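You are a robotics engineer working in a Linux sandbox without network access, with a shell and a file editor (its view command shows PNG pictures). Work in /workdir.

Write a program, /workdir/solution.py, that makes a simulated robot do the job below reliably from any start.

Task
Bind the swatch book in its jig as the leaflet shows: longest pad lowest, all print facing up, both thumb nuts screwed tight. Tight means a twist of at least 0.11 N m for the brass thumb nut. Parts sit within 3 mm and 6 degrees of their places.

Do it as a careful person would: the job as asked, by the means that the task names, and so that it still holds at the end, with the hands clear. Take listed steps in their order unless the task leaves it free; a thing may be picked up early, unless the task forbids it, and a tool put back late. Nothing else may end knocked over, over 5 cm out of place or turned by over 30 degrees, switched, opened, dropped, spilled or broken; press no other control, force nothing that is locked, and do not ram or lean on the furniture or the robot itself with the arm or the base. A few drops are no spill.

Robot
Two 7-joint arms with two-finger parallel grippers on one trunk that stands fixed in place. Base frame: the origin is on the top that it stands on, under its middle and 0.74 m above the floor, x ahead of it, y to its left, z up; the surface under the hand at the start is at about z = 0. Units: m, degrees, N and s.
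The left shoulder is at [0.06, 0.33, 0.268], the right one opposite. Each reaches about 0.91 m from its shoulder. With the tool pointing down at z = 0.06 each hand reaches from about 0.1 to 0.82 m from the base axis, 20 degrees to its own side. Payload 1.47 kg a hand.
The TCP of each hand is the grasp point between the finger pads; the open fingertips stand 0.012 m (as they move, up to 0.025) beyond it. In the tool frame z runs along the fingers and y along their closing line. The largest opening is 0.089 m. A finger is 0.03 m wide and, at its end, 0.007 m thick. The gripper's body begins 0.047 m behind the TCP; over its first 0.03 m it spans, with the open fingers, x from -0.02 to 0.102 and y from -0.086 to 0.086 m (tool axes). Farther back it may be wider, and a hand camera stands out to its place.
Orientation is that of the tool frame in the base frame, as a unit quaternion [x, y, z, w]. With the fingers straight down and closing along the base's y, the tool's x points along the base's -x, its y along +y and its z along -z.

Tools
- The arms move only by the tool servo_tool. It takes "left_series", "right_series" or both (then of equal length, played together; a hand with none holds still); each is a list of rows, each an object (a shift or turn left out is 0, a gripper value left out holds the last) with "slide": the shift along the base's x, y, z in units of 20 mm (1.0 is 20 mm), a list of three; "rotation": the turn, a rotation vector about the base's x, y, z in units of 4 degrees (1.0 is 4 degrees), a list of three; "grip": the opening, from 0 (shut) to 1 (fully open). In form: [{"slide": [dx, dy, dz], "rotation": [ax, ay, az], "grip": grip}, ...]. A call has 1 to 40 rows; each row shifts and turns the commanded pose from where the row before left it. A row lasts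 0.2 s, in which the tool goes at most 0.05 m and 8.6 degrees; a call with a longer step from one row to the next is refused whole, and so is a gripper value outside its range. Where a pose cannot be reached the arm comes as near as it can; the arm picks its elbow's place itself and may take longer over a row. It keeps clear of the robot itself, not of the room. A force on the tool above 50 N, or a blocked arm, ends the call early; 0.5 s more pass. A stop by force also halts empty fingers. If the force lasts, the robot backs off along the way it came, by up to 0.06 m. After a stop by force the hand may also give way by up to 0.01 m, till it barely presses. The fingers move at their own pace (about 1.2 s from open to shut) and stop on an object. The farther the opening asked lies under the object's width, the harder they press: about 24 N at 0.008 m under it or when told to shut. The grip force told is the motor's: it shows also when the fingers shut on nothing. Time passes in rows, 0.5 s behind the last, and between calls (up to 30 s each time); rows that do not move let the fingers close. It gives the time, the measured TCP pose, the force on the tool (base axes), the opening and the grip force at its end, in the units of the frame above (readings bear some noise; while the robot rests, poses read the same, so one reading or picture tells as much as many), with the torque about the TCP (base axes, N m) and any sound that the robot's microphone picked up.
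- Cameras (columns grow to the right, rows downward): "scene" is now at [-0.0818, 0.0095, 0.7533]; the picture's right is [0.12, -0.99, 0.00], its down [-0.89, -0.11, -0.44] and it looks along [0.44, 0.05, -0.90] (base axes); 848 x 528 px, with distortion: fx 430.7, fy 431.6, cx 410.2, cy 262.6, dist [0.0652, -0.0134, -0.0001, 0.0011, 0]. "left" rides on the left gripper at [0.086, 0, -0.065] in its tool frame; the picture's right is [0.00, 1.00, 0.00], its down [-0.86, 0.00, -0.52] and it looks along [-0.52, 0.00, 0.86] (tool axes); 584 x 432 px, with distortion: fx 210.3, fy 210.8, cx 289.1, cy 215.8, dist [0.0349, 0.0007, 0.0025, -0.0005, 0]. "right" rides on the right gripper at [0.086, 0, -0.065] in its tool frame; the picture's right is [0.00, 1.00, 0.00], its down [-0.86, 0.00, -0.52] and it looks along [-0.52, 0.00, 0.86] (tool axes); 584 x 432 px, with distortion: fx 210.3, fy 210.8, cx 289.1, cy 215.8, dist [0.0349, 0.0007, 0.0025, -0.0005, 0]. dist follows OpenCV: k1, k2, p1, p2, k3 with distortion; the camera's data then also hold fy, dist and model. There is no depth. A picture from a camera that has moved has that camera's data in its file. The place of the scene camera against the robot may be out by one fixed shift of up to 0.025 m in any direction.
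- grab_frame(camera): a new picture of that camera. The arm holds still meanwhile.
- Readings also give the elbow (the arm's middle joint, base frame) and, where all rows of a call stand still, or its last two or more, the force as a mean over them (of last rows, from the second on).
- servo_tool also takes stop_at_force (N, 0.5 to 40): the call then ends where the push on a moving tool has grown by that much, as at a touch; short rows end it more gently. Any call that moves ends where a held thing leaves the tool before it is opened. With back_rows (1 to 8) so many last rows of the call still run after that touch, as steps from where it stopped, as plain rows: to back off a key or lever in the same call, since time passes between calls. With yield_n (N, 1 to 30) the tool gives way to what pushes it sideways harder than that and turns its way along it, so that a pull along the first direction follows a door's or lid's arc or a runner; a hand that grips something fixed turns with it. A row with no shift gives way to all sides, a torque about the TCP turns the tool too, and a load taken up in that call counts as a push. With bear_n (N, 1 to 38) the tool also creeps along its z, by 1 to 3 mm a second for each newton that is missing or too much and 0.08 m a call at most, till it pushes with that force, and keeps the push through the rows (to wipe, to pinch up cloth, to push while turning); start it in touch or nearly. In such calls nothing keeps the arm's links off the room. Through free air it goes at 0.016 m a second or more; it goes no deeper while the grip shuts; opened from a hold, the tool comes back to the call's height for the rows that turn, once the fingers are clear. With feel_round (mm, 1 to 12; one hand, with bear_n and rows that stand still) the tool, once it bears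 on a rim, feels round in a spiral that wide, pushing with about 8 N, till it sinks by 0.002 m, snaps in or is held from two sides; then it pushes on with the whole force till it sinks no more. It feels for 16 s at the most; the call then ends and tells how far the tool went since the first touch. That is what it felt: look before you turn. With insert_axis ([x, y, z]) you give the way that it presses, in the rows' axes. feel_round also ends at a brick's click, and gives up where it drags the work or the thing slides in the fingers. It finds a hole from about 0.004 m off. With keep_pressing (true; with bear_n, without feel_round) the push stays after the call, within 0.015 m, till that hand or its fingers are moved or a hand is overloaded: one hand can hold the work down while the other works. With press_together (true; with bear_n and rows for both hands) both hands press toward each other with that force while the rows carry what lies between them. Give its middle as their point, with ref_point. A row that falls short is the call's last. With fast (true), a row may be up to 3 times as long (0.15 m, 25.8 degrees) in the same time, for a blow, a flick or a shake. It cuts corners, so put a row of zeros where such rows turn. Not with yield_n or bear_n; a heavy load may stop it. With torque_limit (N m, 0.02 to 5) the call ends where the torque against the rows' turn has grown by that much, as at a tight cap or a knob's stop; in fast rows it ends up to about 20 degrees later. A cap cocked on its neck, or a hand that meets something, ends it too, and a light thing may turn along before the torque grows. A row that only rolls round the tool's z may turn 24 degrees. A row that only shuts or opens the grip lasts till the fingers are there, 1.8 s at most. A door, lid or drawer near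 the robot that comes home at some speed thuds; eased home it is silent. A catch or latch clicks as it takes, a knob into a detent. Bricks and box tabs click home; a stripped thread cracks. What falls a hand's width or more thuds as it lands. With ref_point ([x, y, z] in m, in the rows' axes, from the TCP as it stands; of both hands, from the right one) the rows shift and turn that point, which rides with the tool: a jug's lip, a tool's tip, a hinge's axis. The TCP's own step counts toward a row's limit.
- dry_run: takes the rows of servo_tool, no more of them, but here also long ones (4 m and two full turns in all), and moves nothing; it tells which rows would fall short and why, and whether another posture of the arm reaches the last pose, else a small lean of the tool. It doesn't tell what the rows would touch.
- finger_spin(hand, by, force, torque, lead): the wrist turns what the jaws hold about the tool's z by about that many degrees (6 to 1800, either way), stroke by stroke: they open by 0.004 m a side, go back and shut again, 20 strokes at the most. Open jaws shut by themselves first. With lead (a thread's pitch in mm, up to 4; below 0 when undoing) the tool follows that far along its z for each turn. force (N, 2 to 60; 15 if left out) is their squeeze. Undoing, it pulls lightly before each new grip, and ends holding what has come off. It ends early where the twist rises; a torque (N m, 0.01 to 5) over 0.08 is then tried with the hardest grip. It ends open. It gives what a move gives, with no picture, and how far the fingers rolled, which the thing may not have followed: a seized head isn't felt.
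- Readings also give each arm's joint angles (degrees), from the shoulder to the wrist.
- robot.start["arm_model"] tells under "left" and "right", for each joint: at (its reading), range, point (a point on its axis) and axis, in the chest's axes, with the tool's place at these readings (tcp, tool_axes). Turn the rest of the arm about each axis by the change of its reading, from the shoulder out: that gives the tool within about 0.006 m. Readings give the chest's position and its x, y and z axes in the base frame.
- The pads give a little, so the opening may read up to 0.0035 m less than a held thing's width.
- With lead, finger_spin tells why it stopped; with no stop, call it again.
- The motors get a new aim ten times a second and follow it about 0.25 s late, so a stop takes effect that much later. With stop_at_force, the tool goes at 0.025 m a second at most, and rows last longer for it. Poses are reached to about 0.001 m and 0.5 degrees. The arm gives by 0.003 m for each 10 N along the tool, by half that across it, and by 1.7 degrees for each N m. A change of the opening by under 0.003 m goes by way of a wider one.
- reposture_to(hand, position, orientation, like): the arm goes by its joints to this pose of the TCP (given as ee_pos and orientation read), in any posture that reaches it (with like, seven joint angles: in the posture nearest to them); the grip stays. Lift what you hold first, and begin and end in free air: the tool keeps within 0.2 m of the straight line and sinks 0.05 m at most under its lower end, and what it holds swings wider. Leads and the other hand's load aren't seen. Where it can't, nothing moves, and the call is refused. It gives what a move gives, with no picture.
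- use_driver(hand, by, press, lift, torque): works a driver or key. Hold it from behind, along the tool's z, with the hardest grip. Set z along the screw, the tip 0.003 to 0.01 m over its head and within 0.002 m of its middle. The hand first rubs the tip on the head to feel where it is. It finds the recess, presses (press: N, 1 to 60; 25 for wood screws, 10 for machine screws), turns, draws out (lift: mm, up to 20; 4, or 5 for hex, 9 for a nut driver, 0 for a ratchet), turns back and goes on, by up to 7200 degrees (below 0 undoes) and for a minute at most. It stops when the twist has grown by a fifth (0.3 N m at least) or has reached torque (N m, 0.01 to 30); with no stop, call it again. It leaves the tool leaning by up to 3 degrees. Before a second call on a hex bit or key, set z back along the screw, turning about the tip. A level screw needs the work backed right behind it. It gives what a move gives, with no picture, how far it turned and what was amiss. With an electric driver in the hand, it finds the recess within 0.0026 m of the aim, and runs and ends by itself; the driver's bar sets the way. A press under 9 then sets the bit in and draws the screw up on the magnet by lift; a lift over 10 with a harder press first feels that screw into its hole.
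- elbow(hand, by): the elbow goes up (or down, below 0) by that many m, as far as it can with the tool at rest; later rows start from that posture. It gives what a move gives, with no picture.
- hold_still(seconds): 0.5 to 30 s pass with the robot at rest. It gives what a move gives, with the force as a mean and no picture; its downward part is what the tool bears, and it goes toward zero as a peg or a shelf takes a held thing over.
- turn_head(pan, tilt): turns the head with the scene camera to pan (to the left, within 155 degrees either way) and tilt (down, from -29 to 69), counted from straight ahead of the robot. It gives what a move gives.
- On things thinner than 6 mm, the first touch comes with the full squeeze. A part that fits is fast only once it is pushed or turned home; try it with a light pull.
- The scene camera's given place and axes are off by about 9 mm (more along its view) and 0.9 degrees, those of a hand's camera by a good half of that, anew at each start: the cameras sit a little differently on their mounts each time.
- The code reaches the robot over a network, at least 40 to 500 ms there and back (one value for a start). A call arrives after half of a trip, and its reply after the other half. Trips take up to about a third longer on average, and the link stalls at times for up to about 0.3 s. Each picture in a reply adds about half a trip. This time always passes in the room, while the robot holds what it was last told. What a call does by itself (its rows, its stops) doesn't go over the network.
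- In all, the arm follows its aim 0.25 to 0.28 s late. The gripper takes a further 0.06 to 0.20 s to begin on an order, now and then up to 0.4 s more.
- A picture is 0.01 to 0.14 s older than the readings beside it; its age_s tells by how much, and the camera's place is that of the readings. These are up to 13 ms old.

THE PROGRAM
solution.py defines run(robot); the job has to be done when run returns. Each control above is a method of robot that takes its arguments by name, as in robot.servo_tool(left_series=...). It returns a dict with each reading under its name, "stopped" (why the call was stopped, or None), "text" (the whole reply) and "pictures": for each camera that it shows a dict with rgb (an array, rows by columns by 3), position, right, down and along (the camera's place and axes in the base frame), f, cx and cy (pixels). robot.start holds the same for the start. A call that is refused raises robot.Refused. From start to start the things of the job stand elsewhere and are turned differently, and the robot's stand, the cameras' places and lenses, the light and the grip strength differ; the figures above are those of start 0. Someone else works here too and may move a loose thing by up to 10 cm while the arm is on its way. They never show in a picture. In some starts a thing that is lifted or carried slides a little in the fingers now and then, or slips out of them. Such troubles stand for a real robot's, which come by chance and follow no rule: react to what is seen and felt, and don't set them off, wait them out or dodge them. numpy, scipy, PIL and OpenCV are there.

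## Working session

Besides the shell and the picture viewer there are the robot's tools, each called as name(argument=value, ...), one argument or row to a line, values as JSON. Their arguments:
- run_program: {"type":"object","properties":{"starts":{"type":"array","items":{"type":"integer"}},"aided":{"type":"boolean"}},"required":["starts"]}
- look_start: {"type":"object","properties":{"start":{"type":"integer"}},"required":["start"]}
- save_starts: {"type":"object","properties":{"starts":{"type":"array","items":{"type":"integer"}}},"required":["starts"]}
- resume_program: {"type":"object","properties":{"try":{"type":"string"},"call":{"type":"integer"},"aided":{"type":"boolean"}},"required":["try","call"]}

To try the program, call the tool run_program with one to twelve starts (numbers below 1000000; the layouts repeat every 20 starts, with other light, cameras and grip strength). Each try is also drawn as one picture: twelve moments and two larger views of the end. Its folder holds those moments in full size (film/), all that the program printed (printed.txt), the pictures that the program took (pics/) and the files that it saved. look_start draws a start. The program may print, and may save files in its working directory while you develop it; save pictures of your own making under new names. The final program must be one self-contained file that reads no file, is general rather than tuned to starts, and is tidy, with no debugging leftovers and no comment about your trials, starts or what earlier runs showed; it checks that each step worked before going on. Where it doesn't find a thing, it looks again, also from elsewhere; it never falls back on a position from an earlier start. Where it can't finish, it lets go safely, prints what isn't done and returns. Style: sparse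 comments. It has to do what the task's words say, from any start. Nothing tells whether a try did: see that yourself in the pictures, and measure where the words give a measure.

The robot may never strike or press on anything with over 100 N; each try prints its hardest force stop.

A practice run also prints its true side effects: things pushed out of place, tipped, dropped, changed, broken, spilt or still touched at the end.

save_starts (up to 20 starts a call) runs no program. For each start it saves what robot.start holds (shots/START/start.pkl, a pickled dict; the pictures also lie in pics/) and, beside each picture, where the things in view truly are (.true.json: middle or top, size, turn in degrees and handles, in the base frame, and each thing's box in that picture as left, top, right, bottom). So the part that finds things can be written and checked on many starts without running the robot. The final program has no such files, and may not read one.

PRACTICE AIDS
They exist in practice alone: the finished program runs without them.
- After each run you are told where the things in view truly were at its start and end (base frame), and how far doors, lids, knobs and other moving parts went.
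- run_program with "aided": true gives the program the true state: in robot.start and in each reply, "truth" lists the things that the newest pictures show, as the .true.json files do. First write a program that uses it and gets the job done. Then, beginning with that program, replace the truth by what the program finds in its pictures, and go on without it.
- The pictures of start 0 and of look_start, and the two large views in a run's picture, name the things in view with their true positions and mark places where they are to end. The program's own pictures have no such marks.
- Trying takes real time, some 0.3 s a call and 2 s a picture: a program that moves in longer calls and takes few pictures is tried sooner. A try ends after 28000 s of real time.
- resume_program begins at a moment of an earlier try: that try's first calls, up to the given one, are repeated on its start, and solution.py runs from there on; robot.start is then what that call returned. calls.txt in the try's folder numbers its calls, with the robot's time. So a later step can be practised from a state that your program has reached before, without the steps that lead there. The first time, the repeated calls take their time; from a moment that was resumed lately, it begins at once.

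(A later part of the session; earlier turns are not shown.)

```bash
cd /workdir; cat src/3_job.py
```

```text
class Setback(Exception):
    """A step did not work."""


LOOK_HEIGHT, LOOK_LIMIT = 0.13, 0.50
FINE = [10, 6, 4, 2.5, 2, 1.5]
PITCH, SNUG, TIGHT = 0.8, 0.14, 0.2


def lying(plate, xy, yaw, z):
    return level(*xy, z, yaw) @ pose(-middle_of(plate))


def along(yaw, wanted):
    """The direction of a line that is nearer to the wanted one."""
    return wanted + wrap(2 * (yaw - wanted)) / 2


def fit_plate(view, plate, start, slack, reaches=FINE):
    return fit([view], lambda v, T, reach: plate_edges(v, T, plate, reach), start, slack, reaches)


def fit_upright(views, edges_of, start, slack=0.003, rise=1e-5, reaches=FINE[1:]):
    return fit(views, edges_of, start, [slack, slack, rise, 0.01, 0.01, 0.01], reaches)


def merit(found):
    return found.support.get('side', 0) + found.support.get('holes', 0)


def grasp_of(plate, T):
    """The tool's pose for gripping a plate across its middle, with the camera over its holes."""
    middle = T @ pose(middle_of(plate))
    if tilt_of(T) < 3:
        middle = level(*middle[:3, 3], yaw_of(T))
    grasp = middle @ pose((0, 0, finger_length(WIDTH) - plate.thickness - 0.0025)) @ FLIP
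    tips = apply(grasp, [[x, y, finger_length(WIDTH)] for x in (-0.012, 0.012) for y in (-0.032, 0.032)])
    return raised(grasp, max(0, 0.001 - tips[:, 2].min()))


def clutter(view, T):
    """How much that is not bare table lies where the fingers come down at this tool pose."""
    spots = [[x, side * y, 0] for side in (-1, 1) for x in np.linspace(-0.02, 0.02, 9) for y in np.linspace(0.018, 0.046, 8)]
    pixels = view.project(apply(level(*T[:2, 3], 0.006, yaw_of(T)), spots))
    weights = 1 + 3 * (np.abs(spots)[:, 1] < 0.032)
    return np.average(ramp(sample(view.hsv[1], pixels[None])[0], 0.14, 0.26), weights=weights)


class Job:
    def __init__(self, robot):
        self.robot = robot
        self.arms = [Arm(robot, 'left'), Arm(robot, 'right')]
        self.views, self.lookouts = [], 0
        self.jigs, self.hints = {}, {}
        self.bound, self.nuts = [], {}
        self.carried = None

    @property
    def stack(self):
        return sum(plate.thickness for plate in self.bound)

    @property
    def jig(self):
        return next(iter(self.jigs.values()))

    # Getting about and finding things

    def go(self, arm, target, **options):
        for other in self.arms:
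            if other is not arm:
                other.park()
        if arm.parked or abs(arm.joints[2]) > 35:
            arm.unfold(np.clip(bearing(target[:2, 3] - arm.base), -45, 45), 0.33, 0.24, np.clip(arm.roll(target), -160, 160))
        return arm.travel(target, **options)

    def hands_for(self, xy, yaw):
        return sorted(self.arms, key=lambda arm: arm.effort(upright(xy, 0, yaw)))

    def look_at(self, arm, xy, yaw, z=LOOK_HEIGHT, grip=OPEN):
        self.go(arm, upright(arm.clear_of_robot([min(xy[0], LOOK_LIMIT), xy[1]]), z, yaw), grip=grip)
        return arm.look()

    def look_around(self):
        """New pictures of the table by the head and both hands, each time from another place."""
        x, y, yaw = [(0.33, 0.29, 90), (0.30, 0.10, 90), (0.30, 0.52, 90), (0.36, 0.20, 10)][self.lookouts % 4]
        self.lookouts += 1
        for arm in self.arms:
            arm.park()
        self.views = [View(self.robot.grab_frame(camera='scene')['pictures']['scene'])]
        for arm in self.arms:
            self.views.append(self.look_at(arm, (x, y * arm.sign), yaw, 0.30, WIDE))

    def search(self, name, sight, examine):
        """Examines the sightings of a thing, the best first, and looks around anew till one is confirmed."""
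        for lap in range(5):
            if lap or not self.views:
                self.look_around()
            sightings = sorted((s for view in self.views for s in sight(view)), key=lambda s: -s.score)
            if name in self.hints:
                sightings.insert(0, self.hints.pop(name))
            tried = []
            for seen in sightings:
                if len(tried) < 4 and 0.03 < seen.xy[0] < 0.72 and all(distance(seen.xy, xy) > 0.04 for xy in tried):
                    tried.append(seen.xy)
                    log(name, 'lap', lap, round(seen.score, 2), np.round(seen.xy, 3), round(seen.yaw))  #D
                    found = examine(seen)
                    if found:
                        return found
        raise Setback(f'the {name} was not found')

    def attempt(self, step, *arguments, tries=7):
        for remaining in reversed(range(tries)):
            try:
                return step(*arguments)
            except (Setback, self.robot.Refused) as trouble:
                print(f'Setback: {trouble}')
                self.let_go()
                if not remaining:
                    raise Setback(str(trouble))

    def let_go(self):
        """Puts what a hand still carries back where it came from, and lifts the hands clear."""
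        if self.carried:
            (arm, grasp, opening), self.carried = self.carried, None
            if arm.gap > 0.008:
                arm.travel(raised(grasp, 0.04))
                arm.move(grasp, step=0.003, stop_at_force=4)
            arm.grip(opening)
        for arm in self.arms:
            if arm.aim[2, 3] < TRAVEL_HEIGHT - 0.01:
                arm.rise()

    # The jig

    def find_jig(self):
        sight = lambda view: sight_plates(view, BACK_COVER, BACK_COVER_TOP)
        guess = self.search('back cover', sight, self.examine_jig)
        for arm in reversed(self.arms):
            self.attempt(self.calibrate, arm, guess, tries=3)

    def jig_in(self, view, xy):
        fits = [fit([view], jig_edges, lying(BACK_COVER, seen.xy, seen.yaw + turn, BACK_COVER_TOP),
                    [0.008, 0.008, 1e-4, 0.05, 0.05, 3], FINE[:4])
                for seen in sight_plates(view, BACK_COVER, BACK_COVER_TOP)[:2] if distance(seen.xy, xy) < 0.06
                for turn in (0, 180)]
        for found in fits: show('  jig?', found)  #D
        fits = [found for found in fits if found.support.get('side', 0) > 0.5 and found.support.get('posts', 0) > 0.15]
        return max(fits, key=lambda found: found.support['posts']).pose if fits else None

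    def examine_jig(self, seen):
        found = self.jig_in(self.look_at(self.arms[1], seen.xy, along(seen.yaw, 90), 0.15), seen.xy)
        return None if found is None else [found]

    def calibrate(self, arm, guess):
        """Measures the posts and how the hand's camera sits on its mount, from five places."""
        jig, views = guess[0], []
        for back, z, turn in ((0.07, 0.15, 0), (0.04, 0.12, -80), (-0.01, 0.09, 0), (0.04, 0.085, 0), (0.08, 0.085, 0)):
            yaw = yaw_of(jig) + turn
            views.append(self.look_at(arm, jig[:2, 3] - back * heading(yaw), yaw, z))
            if len(views) == 1:
                found = self.jig_in(views[0], apply(jig, middle_of(BACK_COVER)))
                jig = jig if found is None else found
        found = fit(views, jig_edges, jig, [0.008, 0.008, 1e-4, 0.05, 0.05, 3], [20, 14] + FINE, calibrate=True)
        show('jig ' + arm.side, found); log('  mount', np.round(found.mount[:3, 3] * 1e3, 2), np.round(turn_of(found.mount), 2))  #D
        if min(found.support.get('side', 0), found.support.get('head', 0), 1.5 * found.support.get('posts', 0)) < 0.6:
            raise Setback(f'the {arm.side} camera could not measure the posts')
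        arm.mount, self.jigs[arm] = found.mount, found.pose

    # Pads and cover

    def find_plate(self, plate):
        top = REST_TOP + plate.thickness
        return self.search(plate.name, lambda view: sight_plates(view, plate, top), lambda seen: self.examine_plate(plate, seen))

    def examine_plate(self, plate, seen):
        top = REST_TOP + plate.thickness
        for z in (LOOK_HEIGHT, LOOK_HEIGHT, 0.17, 0.11):
            yaw = along(seen.yaw, yaw_of(self.jig))
            arm = self.hands_for(seen.xy, yaw)[0]
            view = self.look_at(arm, seen.xy, yaw, z)
            near = [s for s in sight_plates(view, plate, top) if distance(s.xy, seen.xy) < 0.2]
            if not near:
                return None
            seen = near[0]
            found = max((fit_plate(view, plate, lying(plate, seen.xy, seen.yaw + turn, top), [0.006, 0.006, 0.012, 5, 5, 3], [14] + FINE)
                         for turn in (0, 180)), key=merit)
            show('  hover', found)  #D
            if merit(found) > 1.25 and found.pose[2, 3] < 0.07:
                self.hints[plate.name] = Sighting(1, apply(found.pose, middle_of(plate))[:2], yaw_of(found.pose))
                return arm, found.pose, view

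    def draw_out(self, arm, plate, T, view, shift):
        """Slides a plate sideways along its rails with the fingertips, after any plate that is in its way."""
        middle = apply(T, middle_of(plate))
        outward = shift / np.linalg.norm(shift)
        for other in PLATES[len(self.bound):]:
            for seen in sight_plates(view, other, middle[2])[:other != plate]:
                ahead, aside = (seen.xy - middle[:2]) @ outward, (seen.xy - middle[:2]) @ T[:2, 0]
                lacking = np.linalg.norm(shift) + WIDTH + 0.024 - ahead
                if seen.score > 0.4 and ahead > 0.03 and abs(aside) < 0.1 and lacking > 0.004:
                    self.draw_out(arm, other, *self.find_plate(other)[1:], outward * (lacking + 0.006))
                    return
        log('  draw out', plate.name, np.round(shift, 3))  #D
        self.look_at(arm, middle[:2] + 0.06 * outward, yaw_of(T), grip=SHUT)
        for lean in (25, 35, 45):
            leaning = pose(middle, lean * np.array([-outward[1], outward[0], 0])) @ level(0, 0, 0, yaw_of(T)) @ FLIP
            touch = leaning @ pose((0, 0, -finger_length(0)))
            way = [pose((*(0.04 * outward), 0.05)) @ touch, raised(touch, 0.014)]
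            if arm.reaches(*way, touch, pose((*shift, 0)) @ touch):
                break
        else:
            raise Setback(f'the {plate.name} is out of reach')
        arm.move(*way)
        if not arm.move(raised(touch, -0.003), step=0.0015, stop_at_force=2.5):
            pressed = raised(arm.aim, -0.0012)
            arm.move(pressed, pose((*shift, 0)) @ pressed, step=0.005)
            log('  dragged', arm.force)  #D
        arm.move(pose((*(0.01 * outward), 0.05)) @ arm.aim)
        self.hints[plate.name] = Sighting(1, middle[:2] + shift, yaw_of(T))

    def pick_plate(self, plate):
        for _ in range(6):
            arm, T, view = self.find_plate(plate)
            grasp = grasp_of(plate, T)
            offset = grasp[:2, 3] - arm.base
            if arm.reaches(*arm.route(raised(grasp, 0.035)), grasp):
                break
            if np.linalg.norm(offset) > 0.21:
                arm = next(other for other in self.arms if other is not arm)
                self.look_at(arm, grasp[:2, 3], yaw_of(T))
                if arm.reaches(*arm.route(raised(grasp, 0.035)), grasp):
                    break
                raise Setback(f'the {plate.name} is out of reach')
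            outward = T[:2, 1] * np.sign(T[:2, 1] @ offset)
            needed = np.sqrt(0.205 ** 2 - min(0.2, abs(T[:2, 0] @ offset)) ** 2) - outward @ offset
            self.draw_out(arm, plate, T, view, outward * np.clip(needed, 0.02, 0.1))
        else:
            raise Setback(f'the {plate.name} could not be brought into reach')
        arm.travel(raised(grasp, 0.035), grip=OPEN)
        found = fit_plate(arm.look(), plate, T, [0.003, 0.003, 0.003, 2, 2, 2])
        show('  low', found)  #D
        if merit(found) < 1.1 or distance(found.pose[:, 3], T[:, 3]) > 0.005:
            raise Setback(f'the {plate.name} has moved')
        grasp = grasp_of(plate, found.pose)
        arm.move(raised(grasp, 0.018))
        if not arm.move(grasp, step=0.004, stop_at_force=5):
            raise Setback(f'the fingers met something at the {plate.name}')
        arm.grip(0.5)
        self.carried = arm, grasp, OPEN
        if abs(arm.gap - WIDTH) > 0.004:
            self.carried = None
            arm.grip(OPEN)
            raise Setback(f'the {plate.name} was not gripped')
        return arm, inv(arm.pose) @ found.pose

    def in_hand(self, arm, plate, held):
        """Measures how the plate sits in the fingers now."""
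        view = arm.look()
        if arm.gap < WIDTH - 0.006:
            self.carried = None
            self.hints[plate.name] = Sighting(1, arm.pose[:2, 3], yaw_of(arm.pose))
            arm.grip(OPEN)
            raise Setback(f'the {plate.name} slipped out of the fingers')
        middle = pose(middle_of(plate))
        for slide, sink, pitch in [(0, 0, 0), (0.008, 0, 0), (-0.008, 0, 0), (0, 0, 10), (0, 0, -10), (0, 0, 22), (0, 0, -22)]:
            start = arm.pose @ held @ middle @ pose((slide, 0, -sink), (0, pitch, 0)) @ inv(middle)
            found = fit_plate(view, plate, start, [0.006, 0.002, 0.006, 1.5, 6, 1], [24, 16] + FINE)
            now = inv(arm.pose) @ found.pose
            log('  held', np.round((FLIP @ now @ middle)[:3, 3] * 1e3, 1), np.round(turn_of(FLIP @ now), 1), 'off', np.round((inv(self.jigs[arm]) @ found.pose)[:3, 3] * 1e3, 1), brief(found), arm.gap)  #D
            if merit(found) > 1.2:
                return now
        raise Setback(f'the {plate.name} sits badly in the fingers')

    def bind(self, plate):
        arm, held = self.pick_plate(plate)
        jig = self.jigs[arm]
        at = lambda height: raised(jig, height + plate.thickness) @ inv(held)
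        height = lambda: (inv(jig) @ arm.pose @ held)[2, 3] - plate.thickness
        arm.travel(at(POST_LENGTH + 0.03))
        for nudge in ((0, 0), (0, 0), (0.001, 0), (-0.001, 0), (0, 0.001), (0, -0.001)):
            jig = self.jigs[arm] @ pose((*nudge, 0))
            held = self.in_hand(arm, plate, held)
            if tilt_of(held) > 15:
                raise Setback(f'the {plate.name} has tipped in the fingers')
            if arm.move(at(POST_LENGTH + 0.014)) and arm.move(at(POST_LENGTH + 0.01)):
                held = self.in_hand(arm, plate, held)
                if arm.move(at(POST_LENGTH + 0.006)) and arm.move(at(POST_LENGTH + 0.003)):
                    arm.move(at(self.stack + 0.002), step=0.002, stop_at_force=6)
                    held = self.in_hand(arm, plate, held)
                    if height() < POST_LENGTH - 0.003 and distance((arm.pose @ held)[:, 3], jig[:, 3]) < 0.003:
                        break
                    arm.move(raised(arm.aim, POST_LENGTH + 0.014 - height()))
        else:
            raise Setback(f'the {plate.name} did not go onto the posts')
        for _ in range(3):
            if height() > self.stack + 0.004:
                arm.move(at(self.stack + 0.002), step=0.002, stop_at_force=8)
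        log('  release at', round((height() - self.stack) * 1e3, 1), arm.force)  #D
        self.carried = None
        arm.grip(OPEN)
        self.seat(arm, plate)
        self.bound.append(plate)

    def seat(self, arm, plate):
        """Checks that the plate lies flat and straight on the stack, and puts that right."""
        place = raised(self.jigs[arm], self.stack + plate.thickness)
        self.hints[plate.name] = Sighting(1, apply(place, middle_of(plate))[:2], yaw_of(place))
        for remaining in (3, 2, 1, 0):
            view = self.look_at(arm, apply(place, middle_of(plate)), yaw_of(place), TRAVEL_HEIGHT)
            found = fit_plate(view, plate, place, [0.003, 0.003, 0.006, 1.5, 3, 2], [16] + FINE)
            error = inv(place) @ found.pose
            log('  seat', np.round(error[:3, 3] * 1e3, 1), np.round(turn_of(error), 1), brief(found))  #D
            if merit(found) < 0.8 or np.linalg.norm(error[:2, 3]) > 0.003:
                break
            if error[2, 3] > 0.0025:
                arm.move(upright(apply(place, [-0.022, 0, 0]), TRAVEL_HEIGHT, yaw_of(place)), grip=SHUT)
                arm.grip(SHUT)
                arm.move(raised(arm.aim, place[2, 3] + finger_length(0) - arm.aim[2, 3]), step=0.004, stop_at_force=8)
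                arm.rise()
            elif abs(yaw_of(error)) * plate.length > 0.16 and remaining:
                grasp = raised(grasp_of(plate, place), 0.003)
                arm.move(raised(grasp, 0.012))
                arm.move(grasp, step=0.003, stop_at_force=5)
                arm.grip(0.6)
                arm.grip(OPEN)
            else:
                return
        raise Setback(f'the {plate.name} is not seated on the stack')

    # Thumb nuts

    def in_jig(self, xy):
        x, y, _ = apply(inv(self.jig), [*xy[:2], 0])
        return -0.205 < x < 0.03 and abs(y) < 0.042

    def loose_nuts(self, view):
        return [seen for seen in sight_nuts(view) if not self.in_jig(seen.xy)]

    def examine_nut(self, seen):
        """A nut on the table is in the same place from two viewpoints; a picture of one is not."""
        arm = self.hands_for(seen.xy, 90)[0]
        before = None
        for back, z in ((0.0, LOOK_HEIGHT), (0.06, 0.12), (0.02, LOOK_HEIGHT), (0.07, 0.12)):
            view = self.look_at(arm, seen.xy - [0, back], 90, z, WIDE)
            near = sorted(self.loose_nuts(view), key=lambda s: distance(s.xy, seen.xy))
            fits = [fit_upright([view], nut_edges, level(*s.xy, 0, 0)) for s in near[:3] if distance(s.xy, seen.xy) < 0.14]
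            for found in fits: show('  nut?', found)  #D
            fits = [found.pose for found in fits if found.support.get('nut', 0) > 0.55]
            if not fits:
                return None
            if before is not None and distance(fits[0][:, 3], before[:, 3]) < 0.002:
                self.hints['thumb nut'] = Sighting(1, fits[0][:2, 3], 0)
                return fits[0], view
            before, seen = fits[0], Sighting(1, fits[0][:2, 3], 0)

    def nut_grasps(self, T, view):
        """Hands and yaws for gripping a nut, the roomiest first."""
        choices = []
        for arm in self.arms:
            for yaw in range(0, 360, 30):
                grasp = upright(T[:2, 3], finger_length(NUT_WIDTH) + 0.004, yaw)
                camera = apply(grasp, [0.1, 0, 0])
                cramped = ramp(camera[0], 0.44, 0.62) + ramp(distance(camera, arm.clear_of_robot(camera)), 0, 0.15)
                cramped += ramp(distance(T[:, 3], arm.base), 0.2, 0.16) + ramp(abs(arm.roll(grasp)), 150, 175)
                choices.append((arm.effort(grasp) + 3 * clutter(view, grasp) + 0.5 * cramped, arm, grasp))
        choices.sort(key=lambda choice: choice[0])
        first = choices[0][1]
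        return [c[1:] for c in choices if c[1] is first][:4] + [c[1:] for c in choices if c[1] is not first][:4]

    def pick_nut(self):
        T, view = self.search('thumb nut', self.loose_nuts, self.examine_nut)
        for arm, grasp in self.nut_grasps(T, view):
            if arm.parked:
                self.look_at(arm, T[:2, 3], yaw_of(grasp))
            if arm.reaches(*arm.route(raised(grasp, 0.03)), grasp):
                break
        else:
            raise Setback('the thumb nut is out of reach')
        log('  nut grasp', arm.side, round(yaw_of(grasp)), round(float(clutter(view, grasp)), 2))  #D
        arm.travel(raised(grasp, 0.08), grip=NARROW)
        for above in (0.025, 0.012, 0.0):
            if not arm.move(raised(grasp, above), step=0.005, stop_at_force=5):
                raise Setback('the hand met something at the thumb nut')
            found = fit_upright([arm.look()], nut_edges, T)
            show('  nut', found)  #D
            if found.support.get('nut', 0) < 0.45 or distance(found.pose[:, 3], T[:, 3]) > 0.004:
                raise Setback('the thumb nut has moved')
            T = found.pose
            grasp = upright(T[:2, 3], grasp[2, 3], yaw_of(grasp))
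        held = (inv(arm.pose) @ T)[:3, 3] * [1, 0, 1]
        arm.grip(SHUT)
        if abs(arm.gap - NUT_WIDTH) > 0.0025:
            arm.grip(NARROW)
            raise Setback('the thumb nut was not gripped')
        self.carried = arm, grasp, NARROW
        return arm, held

    def nut_in_hand(self, arm, held):
        view = arm.look()
        if arm.gap < NUT_WIDTH - 0.005:
            self.carried = None
            self.hints['thumb nut'] = Sighting(1, arm.pose[:2, 3], 0)
            arm.grip(NARROW)
            raise Setback('the thumb nut slipped out of the fingers')
        found = fit_upright([view], nut_edges, arm.pose @ pose(held) @ FLIP)
        now = (inv(arm.pose) @ found.pose)[:3, 3]
        log('  nut held', np.round(held * 1e3, 1), np.round(now * 1e3, 1), brief(found), arm.gap)  #D
        return view, now

    def put_nut(self, side):
        arm, held = self.pick_nut()
        self.nut_in_hand(arm, held)
        post = self.jigs[arm] @ pose((0, side * HOLE_SIDE, POST_LENGTH))
        at = lambda x, y, z: post @ pose((x, y, z)) @ FLIP @ pose(-held)
        arm.travel(at(-0.012, 0, 0.02))
        view, _ = self.nut_in_hand(arm, held)
        found = fit_upright([view], post_edges, post, 0.001, reaches=FINE[2:])
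        log('  post', np.round((inv(post) @ found.pose)[:2, 3] * 1e3, 2), brief(found))  #D
        if found.support.get('posts', 0) > 0.6:
            post = found.pose
        for x, y in [(0, 0), (0, 0)] + [0.0012 * heading(angle) for angle in (0, 180, 90, 270)]:
            for z in (0.01, 0.006, 0.003):
                arm.move(at(x, y, z))
            self.nut_in_hand(arm, held)
            arm.move(at(x, y, -0.005), step=0.001, stop_at_force=4)
            depth = post[2, 3] - apply(arm.pose, held)[2]
            log('  nut depth', round(depth * 1e3, 2), np.round((inv(post) @ arm.pose @ pose(held))[:2, 3] * 1e3, 2))  #D
            if depth > 0.0014:
                break
        else:
            raise Setback('the thumb nut did not go onto its post')
        self.carried = None
        self.hints.pop('thumb nut', None)
        self.nuts[side] = arm, post
        self.screw(side, SNUG)

    def screw(self, side, torque):
        """Turns a nut till the twist has risen to the torque."""
        arm, post = self.nuts[side]
        lowest = self.jigs[arm][2, 3] + self.stack + finger_length(NUT_WIDTH) + 0.004
        if distance(arm.aim[:, 3], post[:, 3]) > 0.004 or arm.aim[2, 3] > lowest + 0.015:
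            self.go(arm, upright(post[:2, 3], lowest + 0.018, yaw_of(post)), grip=NARROW)
            arm.move(upright(post[:2, 3], lowest, yaw_of(post)), step=0.005, stop_at_force=5)
        for _ in range(6):
            arm.spin(900, torque=torque, lead=PITCH)
            if arm.stopped:
                break
            arm.move(upright(post[:2, 3], max(lowest, arm.aim[2, 3]), yaw_of(arm.aim)))
        arm.rise(grip=NARROW)

    def run(self):
        try:
            self.find_jig()
            for plate in PLATES:
                self.attempt(self.bind, plate)
            for side in (-1, 1):
                self.attempt(self.put_nut, side)
            for side in (1, -1):
                self.screw(side, TIGHT)
            audit(self)  #D
            print('The swatch book is bound and both thumb nuts are tight.')
        except Setback as trouble:
            missing = [plate.name for plate in PLATES[len(self.bound):]] + ['thumb nut'] * (2 - len(self.nuts))
            print(f'Stopped: {trouble}. Not done: {", ".join(missing)}.')
        for arm in self.arms:
            arm.park()


def run(robot):
    Job(robot).run()
```

```bash
cd /workdir; ls runs; ls runs/012_start19; tail -n 90 runs/012_start19/printed.txt | cut -c1-220
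```

```text
002_start0
003_start0
004_start0
005_start0
006_start18
007_start10
008_start10
009_start10
010_start10
011_start10
012_start18
012_start19
calls.txt
film
film.png
pics
printed.txt
solution.py
  release at 2.3 [0.3 3.8 0.7]
  seat [-1.2  0.3  0.7] [0.  0.4 0. ] he1.00 ho0.80 si1.00
orange pad lap 0 0.8 [0.355 0.291] 72
  hover [373.3 339.8  15.2] [0.3 1.2] 72.1 he0.72 ho1.00 si0.98
  low [373.4 340.   16. ] [-0.   0.5] 72.1 he0.89 ho1.00 si1.00
  held [  1.5   0.1 -14.7] [-0.4  0.3  0.2] off [-2.  -0.6 71.3] he1.00 ho1.00 si0.98 0.0579
  held [  1.5   0.1 -14.7] [-0.4  0.3  0.2] off [ 0.1  0.3 51.9] he1.00 ho0.97 si0.93 0.0579
    left 197.7 [0.3097 0.0086 0.0588] [-1.2  0.2  0.1] ['stopped in row 9 (left hand): the force on the tool changed by as much as was asked; the commanded pose now li']
  held [  1.3   0.1 -14. ] [-0.2  0.7  0.2] off [-0.1 -0.1 34. ] he1.00 ho0.90 si0.85 0.0579
  release at 3.4 [-2.4  0.4  4.2]
  seat [-0.4 -1.1  0.4] [ 0.1  0.3 -0.1] he1.00 ho0.88 si1.00
pink pad lap 0 0.76 [ 0.24  -0.402] 122
  hover [ 222.8 -361.4   16.7] [-0.1  0. ] 123.0 he1.00 ho1.00 si1.00
  low [ 222.8 -361.4   16.8] [0.1 0.3] 123.0 he0.00 ho1.00 si1.00
  held [ -0.   -0.  -15.1] [-0.5  0.6  0.1] off [-0.6  0.7 70. ] he1.00 ho1.00 si0.97 0.0578
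  held [ -0.    0.1 -15.4] [-0.2  0.1 -0.1] off [-0.5 -0.2 51.1] he1.00 ho1.00 si0.93 0.0578
    right 229.6 [0.3114 0.0199 0.0662] [-1.7 -0.6 -0.1] ['stopped in row 5 (right hand): the force on the tool changed by as much as was asked; the commanded pose now l']
  held [ -0.    0.  -15.2] [-0.2  0.3 -0. ] off [ 0.2 -1.2 40.3] he1.00 ho1.00 si0.82 0.0578
  held [ -0.1  -0.  -15. ] [-0.5  0.6  0.1] off [-0.4  0.2 55.7] he1.00 ho1.00 si0.98 0.0578
  held [  5.1   0.  -15.5] [-0.5  0.4  0.1] off [ 5.9  0.5 51.2] he0.67 ho0.10 si0.90 0.0578
  held [  5.1   0.  -15.5] [-0.4  0.4  0.1] off [ 5.9  0.5 51.2] he0.72 ho0.12 si0.88 0.0578
  held [ -0.  -0. -15.] [-0.5  0.6  0.1] off [ 0.8  0.5 51.6] he1.00 ho1.00 si0.97 0.0578
    right 237.8 [0.3105 0.02   0.0596] [-0.3 -0.7  0.2] ['stopped in row 8 (right hand): the force on the tool changed by as much as was asked; the commanded pose now l']
  held [ -0.    0.  -15.1] [ 0.1 -0.8 -0. ] off [ 0.3 -0.6 34.4] he1.00 ho0.78 si0.95 0.0578
    right 239.5 [0.3107 0.0202 0.0593] [ 0.3  0.1 -0.3] ['stopped in row 4 (right hand): the force on the tool changed by as much as was asked; the commanded pose now l']
  release at 4.0 [-0.1 -0.6  6.4]
  seat [ 2.  -1.   7.3] [-0.1 -4.2  0. ] he1.00 ho0.17 si1.00
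  seat [ 0.  -0.9  1.1] [-0.2  0.5  0. ] he0.89 ho0.82 si1.00
front cover lap 0 0.5 [ 0.497 -0.134] 71
  hover [465.1 -94.2  14.7] [-0.2 -0.3] 71.5 he0.94 ho0.85 si0.93 ta1.00
  low [465.9 -94.   15.1] [ 0.1 -0.2] 71.7 he0.44 ho0.93 si0.97 ta1.00
  held [  1.   -0.1 -15. ] [-0.   0.2 -0.1] off [-1.7  1.9 70.2] he1.00 ho0.88 si0.72 ta0.33 0.058
  held [  1.1  -0.1 -15.1] [ 0.   0.1 -0.1] off [ 0.6  0.7 49.9] he1.00 ho0.95 si0.65 ta1.00 0.058
  held [ -0.4  -0.1 -15.4] [ 0.  -0.5 -0.1] off [-0.8  0.1 32.9] he1.00 ho0.45 si0.65 ta1.00 0.058
  held [ 12.4  -0.1 -13.4] [-0.3  5.9  0.1] off [11.9  0.2 31.7] he1.00 ho0.00 si0.32 ta0.94 0.058
  held [ -0.4  -0.1 -15.4] [ 0.1 -0.5 -0.1] off [-0.8  0.1 32.8] he1.00 ho0.38 si0.67 ta1.00 0.058
  held [ -0.5  -0.1 -15.5] [ 0.  -0.5 -0.1] off [-0.8  0.1 32.8] he1.00 ho0.45 si0.65 ta1.00 0.058
  held [ -0.3  -0.1 -15.3] [-0.  -0.6 -0.1] off [-0.6  0.1 33. ] he1.00 ho0.45 si0.65 ta1.00 0.058
  held [-1.  -0.3 -8.7] [ 1.  14.5 -0.5] off [-2.2 -0.2 32. ] he1.00 ho0.40 si0.23 ta0.56 0.058
  held [ -1.1  -4.8 -15.2] [  1.1 -21.    0.6] off [-3.3 -4.4 43.2] he0.28 ho0.12 si0.22 ta0.33 0.058
Setback: the front cover sits badly in the fingers
front cover lap 0 1 [ 0.456 -0.122] 71
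  hover [466.8 -92.4  14.6] [-0.4 -0.4] 71.4 he0.56 ho0.95 si0.92 ta1.00
  low [467.  -92.9  15.2] [ 0.2 -0.6] 71.4 he0.33 ho0.68 si0.93 ta1.00
  held [  1.   -0.  -14.8] [0.2 0.2 0. ] off [-0.3 -3.  69.6] he1.00 ho0.85 si0.70 ta1.00 0.0583
  held [  1.3  -0.  -14.7] [-0.  -0.1  0.1] off [ 0.4 -0.2 50.5] he1.00 ho0.95 si0.67 ta1.00 0.0583
  held [  0.7   0.  -15.2] [-0.2 -0.1  0. ] off [-0.5  0.3 32.5] he1.00 ho0.45 si0.65 ta1.00 0.0583
  held [  0.7  -0.  -15.2] [-0.1 -0.1  0. ] off [-0.4  0.2 32.6] he1.00 ho0.55 si0.65 ta1.00 0.0583
  release at 2.6 [-1.2 -0.6  3.5]
  seat [-0.3  0.1 -0.2] [-0.2 -0.5 -0.2] he0.89 ho0.50 si0.90 ta1.00
thumb nut lap 0 0.77 [0.61  0.225] 0
  nut? [619.3 230.5  -0. ] [-0.  0.] 0.0 nu1.00
  nut? [619.  230.5  -0. ] [-0. -0.] -0.0 nu1.00
  nut grasp left -150 0.0
  nut [619.1 230.2   0. ] [-0. -0.] -0.0 nu1.00
  nut [618.8 230.2   0. ] [-0. -0.] -0.0 nu1.00
  nut [619.1 230.2   0. ] [-0. -0.] -0.0 nu1.00
  nut held [ 0.1 -0.  29.8] [-0.2 -0.3 29.8] nu0.78 0.0167
  nut held [ 0.1 -0.  29.8] [-0.1  0.2 29.8] nu0.61 0.0167
  post [1.44 0.13] po1.00
  nut held [ 0.1 -0.  29.8] [-0.1  0.2 29.8] nu0.61 0.0167
    left 345.9 [0.329  0.0595 0.0751] [ 0.5 -3.3 -0.3] ['stopped in row 9 (left hand): the force on the tool changed by as much as was asked; the commanded pose now li']
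  nut depth 2.68 [-0.25 -0.68]
  spin {'torque': 0.14, 'lead': 0.8} 900.0 [0.3285 0.0591 0.0723] 0.0266
  spin {'torque': 0.14, 'lead': 0.8} 900.0 [0.3283 0.0584 0.0699] 0.0256
    left 494.2 [0.3285 0.0592 0.0689] [-0.6  0.1 -0.1] ['stopped: the twist at the wrist rose to the torque asked for']
  spin {'torque': 0.14, 'lead': 0.8} 380.0 [0.3285 0.0592 0.0689] 0.0256
thumb nut lap 0 0.77 [0.61  0.225] 0
thumb nut lap 0 0.58 [ 0.445 -0.009] 0
  nut? [404.2   0.1  -0. ] [-0.  0.] -0.0 nu0.95
  nut? [404.6   0.2   0. ] [ 0. -0.] -0.0 nu1.00
  nut grasp left -150 0.0
  nut [404.1  -0.3   0. ] [-0. -0.] -0.0 nu1.00
  nut [403.8  -0.2   0. ] [ 0. -0.] -0.0 nu1.00
  nut [404.2  -0.2   0. ] [0. 0.] 0.0 nu1.00
  nut held [-0.1  0.  30.3] [-0.7  0.1 30.3] nu0.92 0.0161
  nut held [-0.1  0.  30.3] [-0.8  0.2 30.3] nu0.56 0.0161
  post [0.14 0.05] po1.00
  nut held [-0.1  0.  30.3] [-0.8  0.1 30.3] nu0.58 0.0161
    left 547.2 [0.2908 0.0585 0.0755] [-0.6 -0.7 -0.2] ['stopped in row 8 (left hand): the force on the tool changed by as much as was asked; the commanded pose now li']
  nut depth 2.8 [ 0.01 -0.23]
  spin {'torque': 0.14, 'lead': 0.8} 900.0 [0.2903 0.0584 0.0731] 0.0258
  spin {'torque': 0.14, 'lead': 0.8} 900.0 [0.2911 0.0583 0.0708] 0.0258
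    left 695.1 [0.2901 0.0587 0.0696] [-0.4 -0.4 -0.1] ['stopped: the twist at the wrist rose to the torque asked for']
  spin {'torque': 0.14, 'lead': 0.8} 390.0 [0.2901 0.0587 0.0696] 0.0258
    left 744.7 [0.2906 0.0587 0.0693] [ 0.5 -0.1  0.5] ['stopped: the twist at the wrist rose to the torque asked for']
  spin {'torque': 0.2, 'lead': 0.8} 421.0 [0.2906 0.0587 0.0693] 0.026
    left 814.9 [0.3292 0.059  0.0686] [-0.7  0.9  0.5] ['stopped: the twist at the wrist rose to the torque asked for']
  spin {'torque': 0.2, 'lead': 0.8} 513.0 [0.3292 0.059  0.0686] 0.0253
The swatch book is bound and both thumb nuts are tight.
```

```bash
cd /workdir; head -n 75 runs/012_start19/printed.txt | cut -c1-220; tail -n 30 runs/012_start19/calls.txt | cut -c1-200; nproc; free -g; df -h /workdir | tail -1
```

```text
back cover lap 0 0.82 [ 0.344 -0.041] 90
  jig? [308.7  55.1  11. ] [0. 0.] 89.2 he0.78 po0.59 si0.92 ta0.00
  jig? [ 306.3 -123.1   11. ] [-0.  0.] -90.7 he0.00 po0.02 si0.97 ta1.00
  jig? [309.4  53.8  11. ] [0. 0.] 89.4 he1.00 po0.53 si0.97 ta0.00
  jig? [ 307.5 -124.4   11. ] [-0.  0.] -90.6 he0.00 po0.52 si0.98 ta1.00
jig right [310.   58.2  11. ] [0. 0.] 90.0 he1.00 po0.92 si0.97 ta1.00
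  mount [ 1.45 -5.43  6.03] [ 0.71  0.04 -0.66]
  jig? [307.8  52.9  11. ] [0. 0.] 89.4 he1.00 po0.67 si0.97 ta0.00
  jig? [ 306.  -125.2   11. ] [-0. -0.] -90.6 he0.00 po0.00 si0.97 ta1.00
jig left [309.5  58.3  11. ] [-0.  0.] 90.1 he0.99 po0.93 si0.96 ta1.00
  mount [ 0.79 -1.76 -9.42] [-0.09  0.51 -0.41]
purple pad lap 0 0.79 [ 0.318 -0.353] 122
  hover [ 272.  -272.5   16.4] [1.  0.5] 123.1 he1.00 ho1.00 si0.93
  low [ 272.4 -272.6   16.8] [0.6 0.2] 123.1 he1.00 ho1.00 si0.92
  held [ -1.2   0.1 -14.5] [-0.4 -0.1 -0.1] off [ 1.  -0.6 69. ] he1.00 ho0.97 si0.92 0.058
  held [ -1.2   0.1 -14.6] [-0.5 -0.1 -0.1] off [-0.1  0.3 52.1] he0.89 ho0.97 si0.92 0.058
  held [ -1.2   0.2 -14.4] [-0.9  0.1 -0.1] off [-0.3  0.   7.8] he1.00 ho0.62 si0.92 0.058
  release at 3.3 [0.2 0.4 0.2]
  seat [-0.2 -0.  -0.3] [-0.3 -0.2  0.3] he1.00 ho0.80 si0.95
blue pad lap 0 0.77 [0.484 0.273] 72
  hover [467.7 338.8  15.8] [0.3 0.3] 72.0 he1.00 ho1.00 si0.98
  low [467.8 339.1  16.2] [0.1 0.2] 72.1 he1.00 ho1.00 si1.00
  held [ -0.3   0.1 -14.7] [-0.3  0.1  0.2] off [ 0.4  0.8 71.4] he0.94 ho1.00 si0.90 0.0579
  held [ -0.3   0.1 -14.5] [-0.3  0.3  0.2] off [ 0.8 -0.4 51.5] he0.94 ho1.00 si0.95 0.0579
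  held [ -0.3   0.2 -14.9] [-0.4  0.1  0.1] off [ 0.1 -0.7 10.6] he1.00 ho0.72 si0.93 0.0579
  release at 1.6 [ 0.8  1.  -0.9]
  seat [ 0.2 -0.6 -0.9] [-0.3 -0.   0.2] he1.00 ho0.78 si1.00
green pad lap 0 0.79 [0.273 0.319] 72
  hover [293.9 386.1  15.6] [0.3 0.4] 72.1 he0.94 ho1.00 si0.97
  low [293.6 385.9  16.1] [-0.4 -0. ] 72.0 he0.94 ho1.00 si0.90
  held [  0.2   0.1 -14.2] [-0.6 -0.3  0.1] off [ 0.1 -0.2 70.4] he0.94 ho0.97 si0.90 0.0578
  held [  0.2   0.1 -14.1] [-0.6 -0.1  0.1] off [-0.5  0.9 51.9] he0.83 ho1.00 si0.92 0.0578
  held [  0.1   0.1 -13.9] [-0.1 -1.1  0.1] off [-1.   0.8 17.9] he0.67 ho0.90 si0.93 0.0578
  release at 2.4 [ 0.4  0.4 -0.2]
  seat [-0.5  0.6 -0.2] [0.2 0.3 0.4] he1.00 ho0.82 si1.00
yellow pad lap 0 0.79 [ 0.395 -0.304] 122
  hover [ 363.2 -247.7   16.6] [-0.9 -0. ] 123.1 he1.00 ho1.00 si1.00
  low [ 363.2 -247.5   16.8] [-0.7  0.4] 123.1 he1.00 ho1.00 si1.00
  held [ -0.6  -0.1 -15.1] [-0.1  0.   0. ] off [ 3.3  1.9 70.1] he0.94 ho0.97 si0.97 0.058
  held [ -0.6  -0.  -15.1] [-0.3  0.   0. ] off [-0.5 -0.5 51.6] he0.83 ho1.00 si0.97 0.058
  held [ -0.6   0.1 -14.6] [-0.4 -1.7 -0. ] off [-1.5 -0.3 24.3] he1.00 ho0.72 si0.98 0.058
  release at 2.3 [0.3 3.8 0.7]
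  seat [-1.2  0.3  0.7] [0.  0.4 0. ] he1.00 ho0.80 si1.00
orange pad lap 0 0.8 [0.355 0.291] 72
  hover [373.3 339.8  15.2] [0.3 1.2] 72.1 he0.72 ho1.00 si0.98
  low [373.4 340.   16. ] [-0.   0.5] 72.1 he0.89 ho1.00 si1.00
  held [  1.5   0.1 -14.7] [-0.4  0.3  0.2] off [-2.  -0.6 71.3] he1.00 ho1.00 si0.98 0.0579
  held [  1.5   0.1 -14.7] [-0.4  0.3  0.2] off [ 0.1  0.3 51.9] he1.00 ho0.97 si0.93 0.0579
    left 197.7 [0.3097 0.0086 0.0588] [-1.2  0.2  0.1] ['stopped in row 9 (left hand): the force on the tool changed by as much as was asked; the commanded pose now li']
  held [  1.3   0.1 -14. ] [-0.2  0.7  0.2] off [-0.1 -0.1 34. ] he1.00 ho0.90 si0.85 0.0579
  release at 3.4 [-2.4  0.4  4.2]
  seat [-0.4 -1.1  0.4] [ 0.1  0.3 -0.1] he1.00 ho0.88 si1.00
pink pad lap 0 0.76 [ 0.24  -0.402] 122
  hover [ 222.8 -361.4   16.7] [-0.1  0. ] 123.0 he1.00 ho1.00 si1.00
  low [ 222.8 -361.4   16.8] [0.1 0.3] 123.0 he0.00 ho1.00 si1.00
  held [ -0.   -0.  -15.1] [-0.5  0.6  0.1] off [-0.6  0.7 70. ] he1.00 ho1.00 si0.97 0.0578
  held [ -0.    0.1 -15.4] [-0.2  0.1 -0.1] off [-0.5 -0.2 51.1] he1.00 ho1.00 si0.93 0.0578
    right 229.6 [0.3114 0.0199 0.0662] [-1.7 -0.6 -0.1] ['stopped in row 5 (right hand): the force on the tool changed by as much as was asked; the commanded pose now l']
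  held [ -0.    0.  -15.2] [-0.2  0.3 -0. ] off [ 0.2 -1.2 40.3] he1.00 ho1.00 si0.82 0.0578
  held [ -0.1  -0.  -15. ] [-0.5  0.6  0.1] off [-0.4  0.2 55.7] he1.00 ho1.00 si0.98 0.0578
  held [  5.1   0.  -15.5] [-0.5  0.4  0.1] off [ 5.9  0.5 51.2] he0.67 ho0.10 si0.90 0.0578
  held [  5.1   0.  -15.5] [-0.4  0.4  0.1] off [ 5.9  0.5 51.2] he0.72 ho0.12 si0.88 0.0578
  held [ -0.  -0. -15.] [-0.5  0.6  0.1] off [ 0.8  0.5 51.6] he1.00 ho1.00 si0.97 0.0578
    right 237.8 [0.3105 0.02   0.0596] [-0.3 -0.7  0.2] ['stopped in row 8 (right hand): the force on the tool changed by as much as was asked; the commanded pose now l']
  held [ -0.    0.  -15.1] [ 0.1 -0.8 -0. ] off [ 0.3 -0.6 34.4] he1.00 ho0.78 si0.95 0.0578
    right 239.5 [0.3107 0.0202 0.0593] [ 0.3  0.1 -0.3] ['stopped in row 4 (right hand): the force on the tool changed by as much as was asked; the commanded pose now l']
  release at 4.0 [-0.1 -0.6  6.4]
  seat [ 2.  -1.   7.3] [-0.1 -4.2  0. ] he1.00 ho0.17 si1.00
  seat [ 0.  -0.9  1.1] [-0.2  0.5  0. ] he0.89 ho0.82 si1.00
front cover lap 0 0.5 [ 0.497 -0.134] 71
  hover [465.1 -94.2  14.7] [-0.2 -0.3] 71.5 he0.94 ho0.85 si0.93 ta1.00
  low [465.9 -94.   15.1] [ 0.1 -0.2] 71.7 he0.44 ho0.93 si0.97 ta1.00
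  held [  1.   -0.1 -15. ] [-0.   0.2 -0.1] off [-1.7  1.9 70.2] he1.00 ho0.88 si0.72 ta0.33 0.058
  held [  1.1  -0.1 -15.1] [ 0.   0.1 -0.1] off [ 0.6  0.7 49.9] he1.00 ho0.95 si0.65 ta1.00 0.058
  held [ -0.4  -0.1 -15.4] [ 0.  -0.5 -0.1] off [-0.8  0.1 32.9] he1.00 ho0.45 si0.65 ta1.00 0.058
284 528.7 s grab_frame
285 530.2 s servo_tool
286 530.4 s grab_frame
287 531.9 s servo_tool
288 532.0 s grab_frame
289 533.5 s servo_tool
290 533.6 s grab_frame
291 541.6 s servo_tool
292 541.7 s grab_frame
293 542.8 s servo_tool
294 543.8 s servo_tool
295 544.9 s servo_tool
296 545.0 s grab_frame
297 547.2 s servo_tool
298 597.4 s finger_spin
299 598.5 s servo_tool
300 657.6 s finger_spin
301 658.6 s servo_tool
302 695.1 s finger_spin
303 696.3 s servo_tool
304 701.6 s servo_tool
305 703.2 s servo_tool
306 744.7 s finger_spin
307 745.9 s servo_tool
308 753.5 s servo_tool
309 755.2 s servo_tool
310 814.9 s finger_spin
311 816.1 s servo_tool
312 817.7 s servo_tool
313 820.4 s reposture_to
2
               total        used        free      shared  buff/cache   available
Mem:               3           0           3           0           0           3
Swap:              0           0           0
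/dev/vda        252G  1.6G   80G   2% /
```

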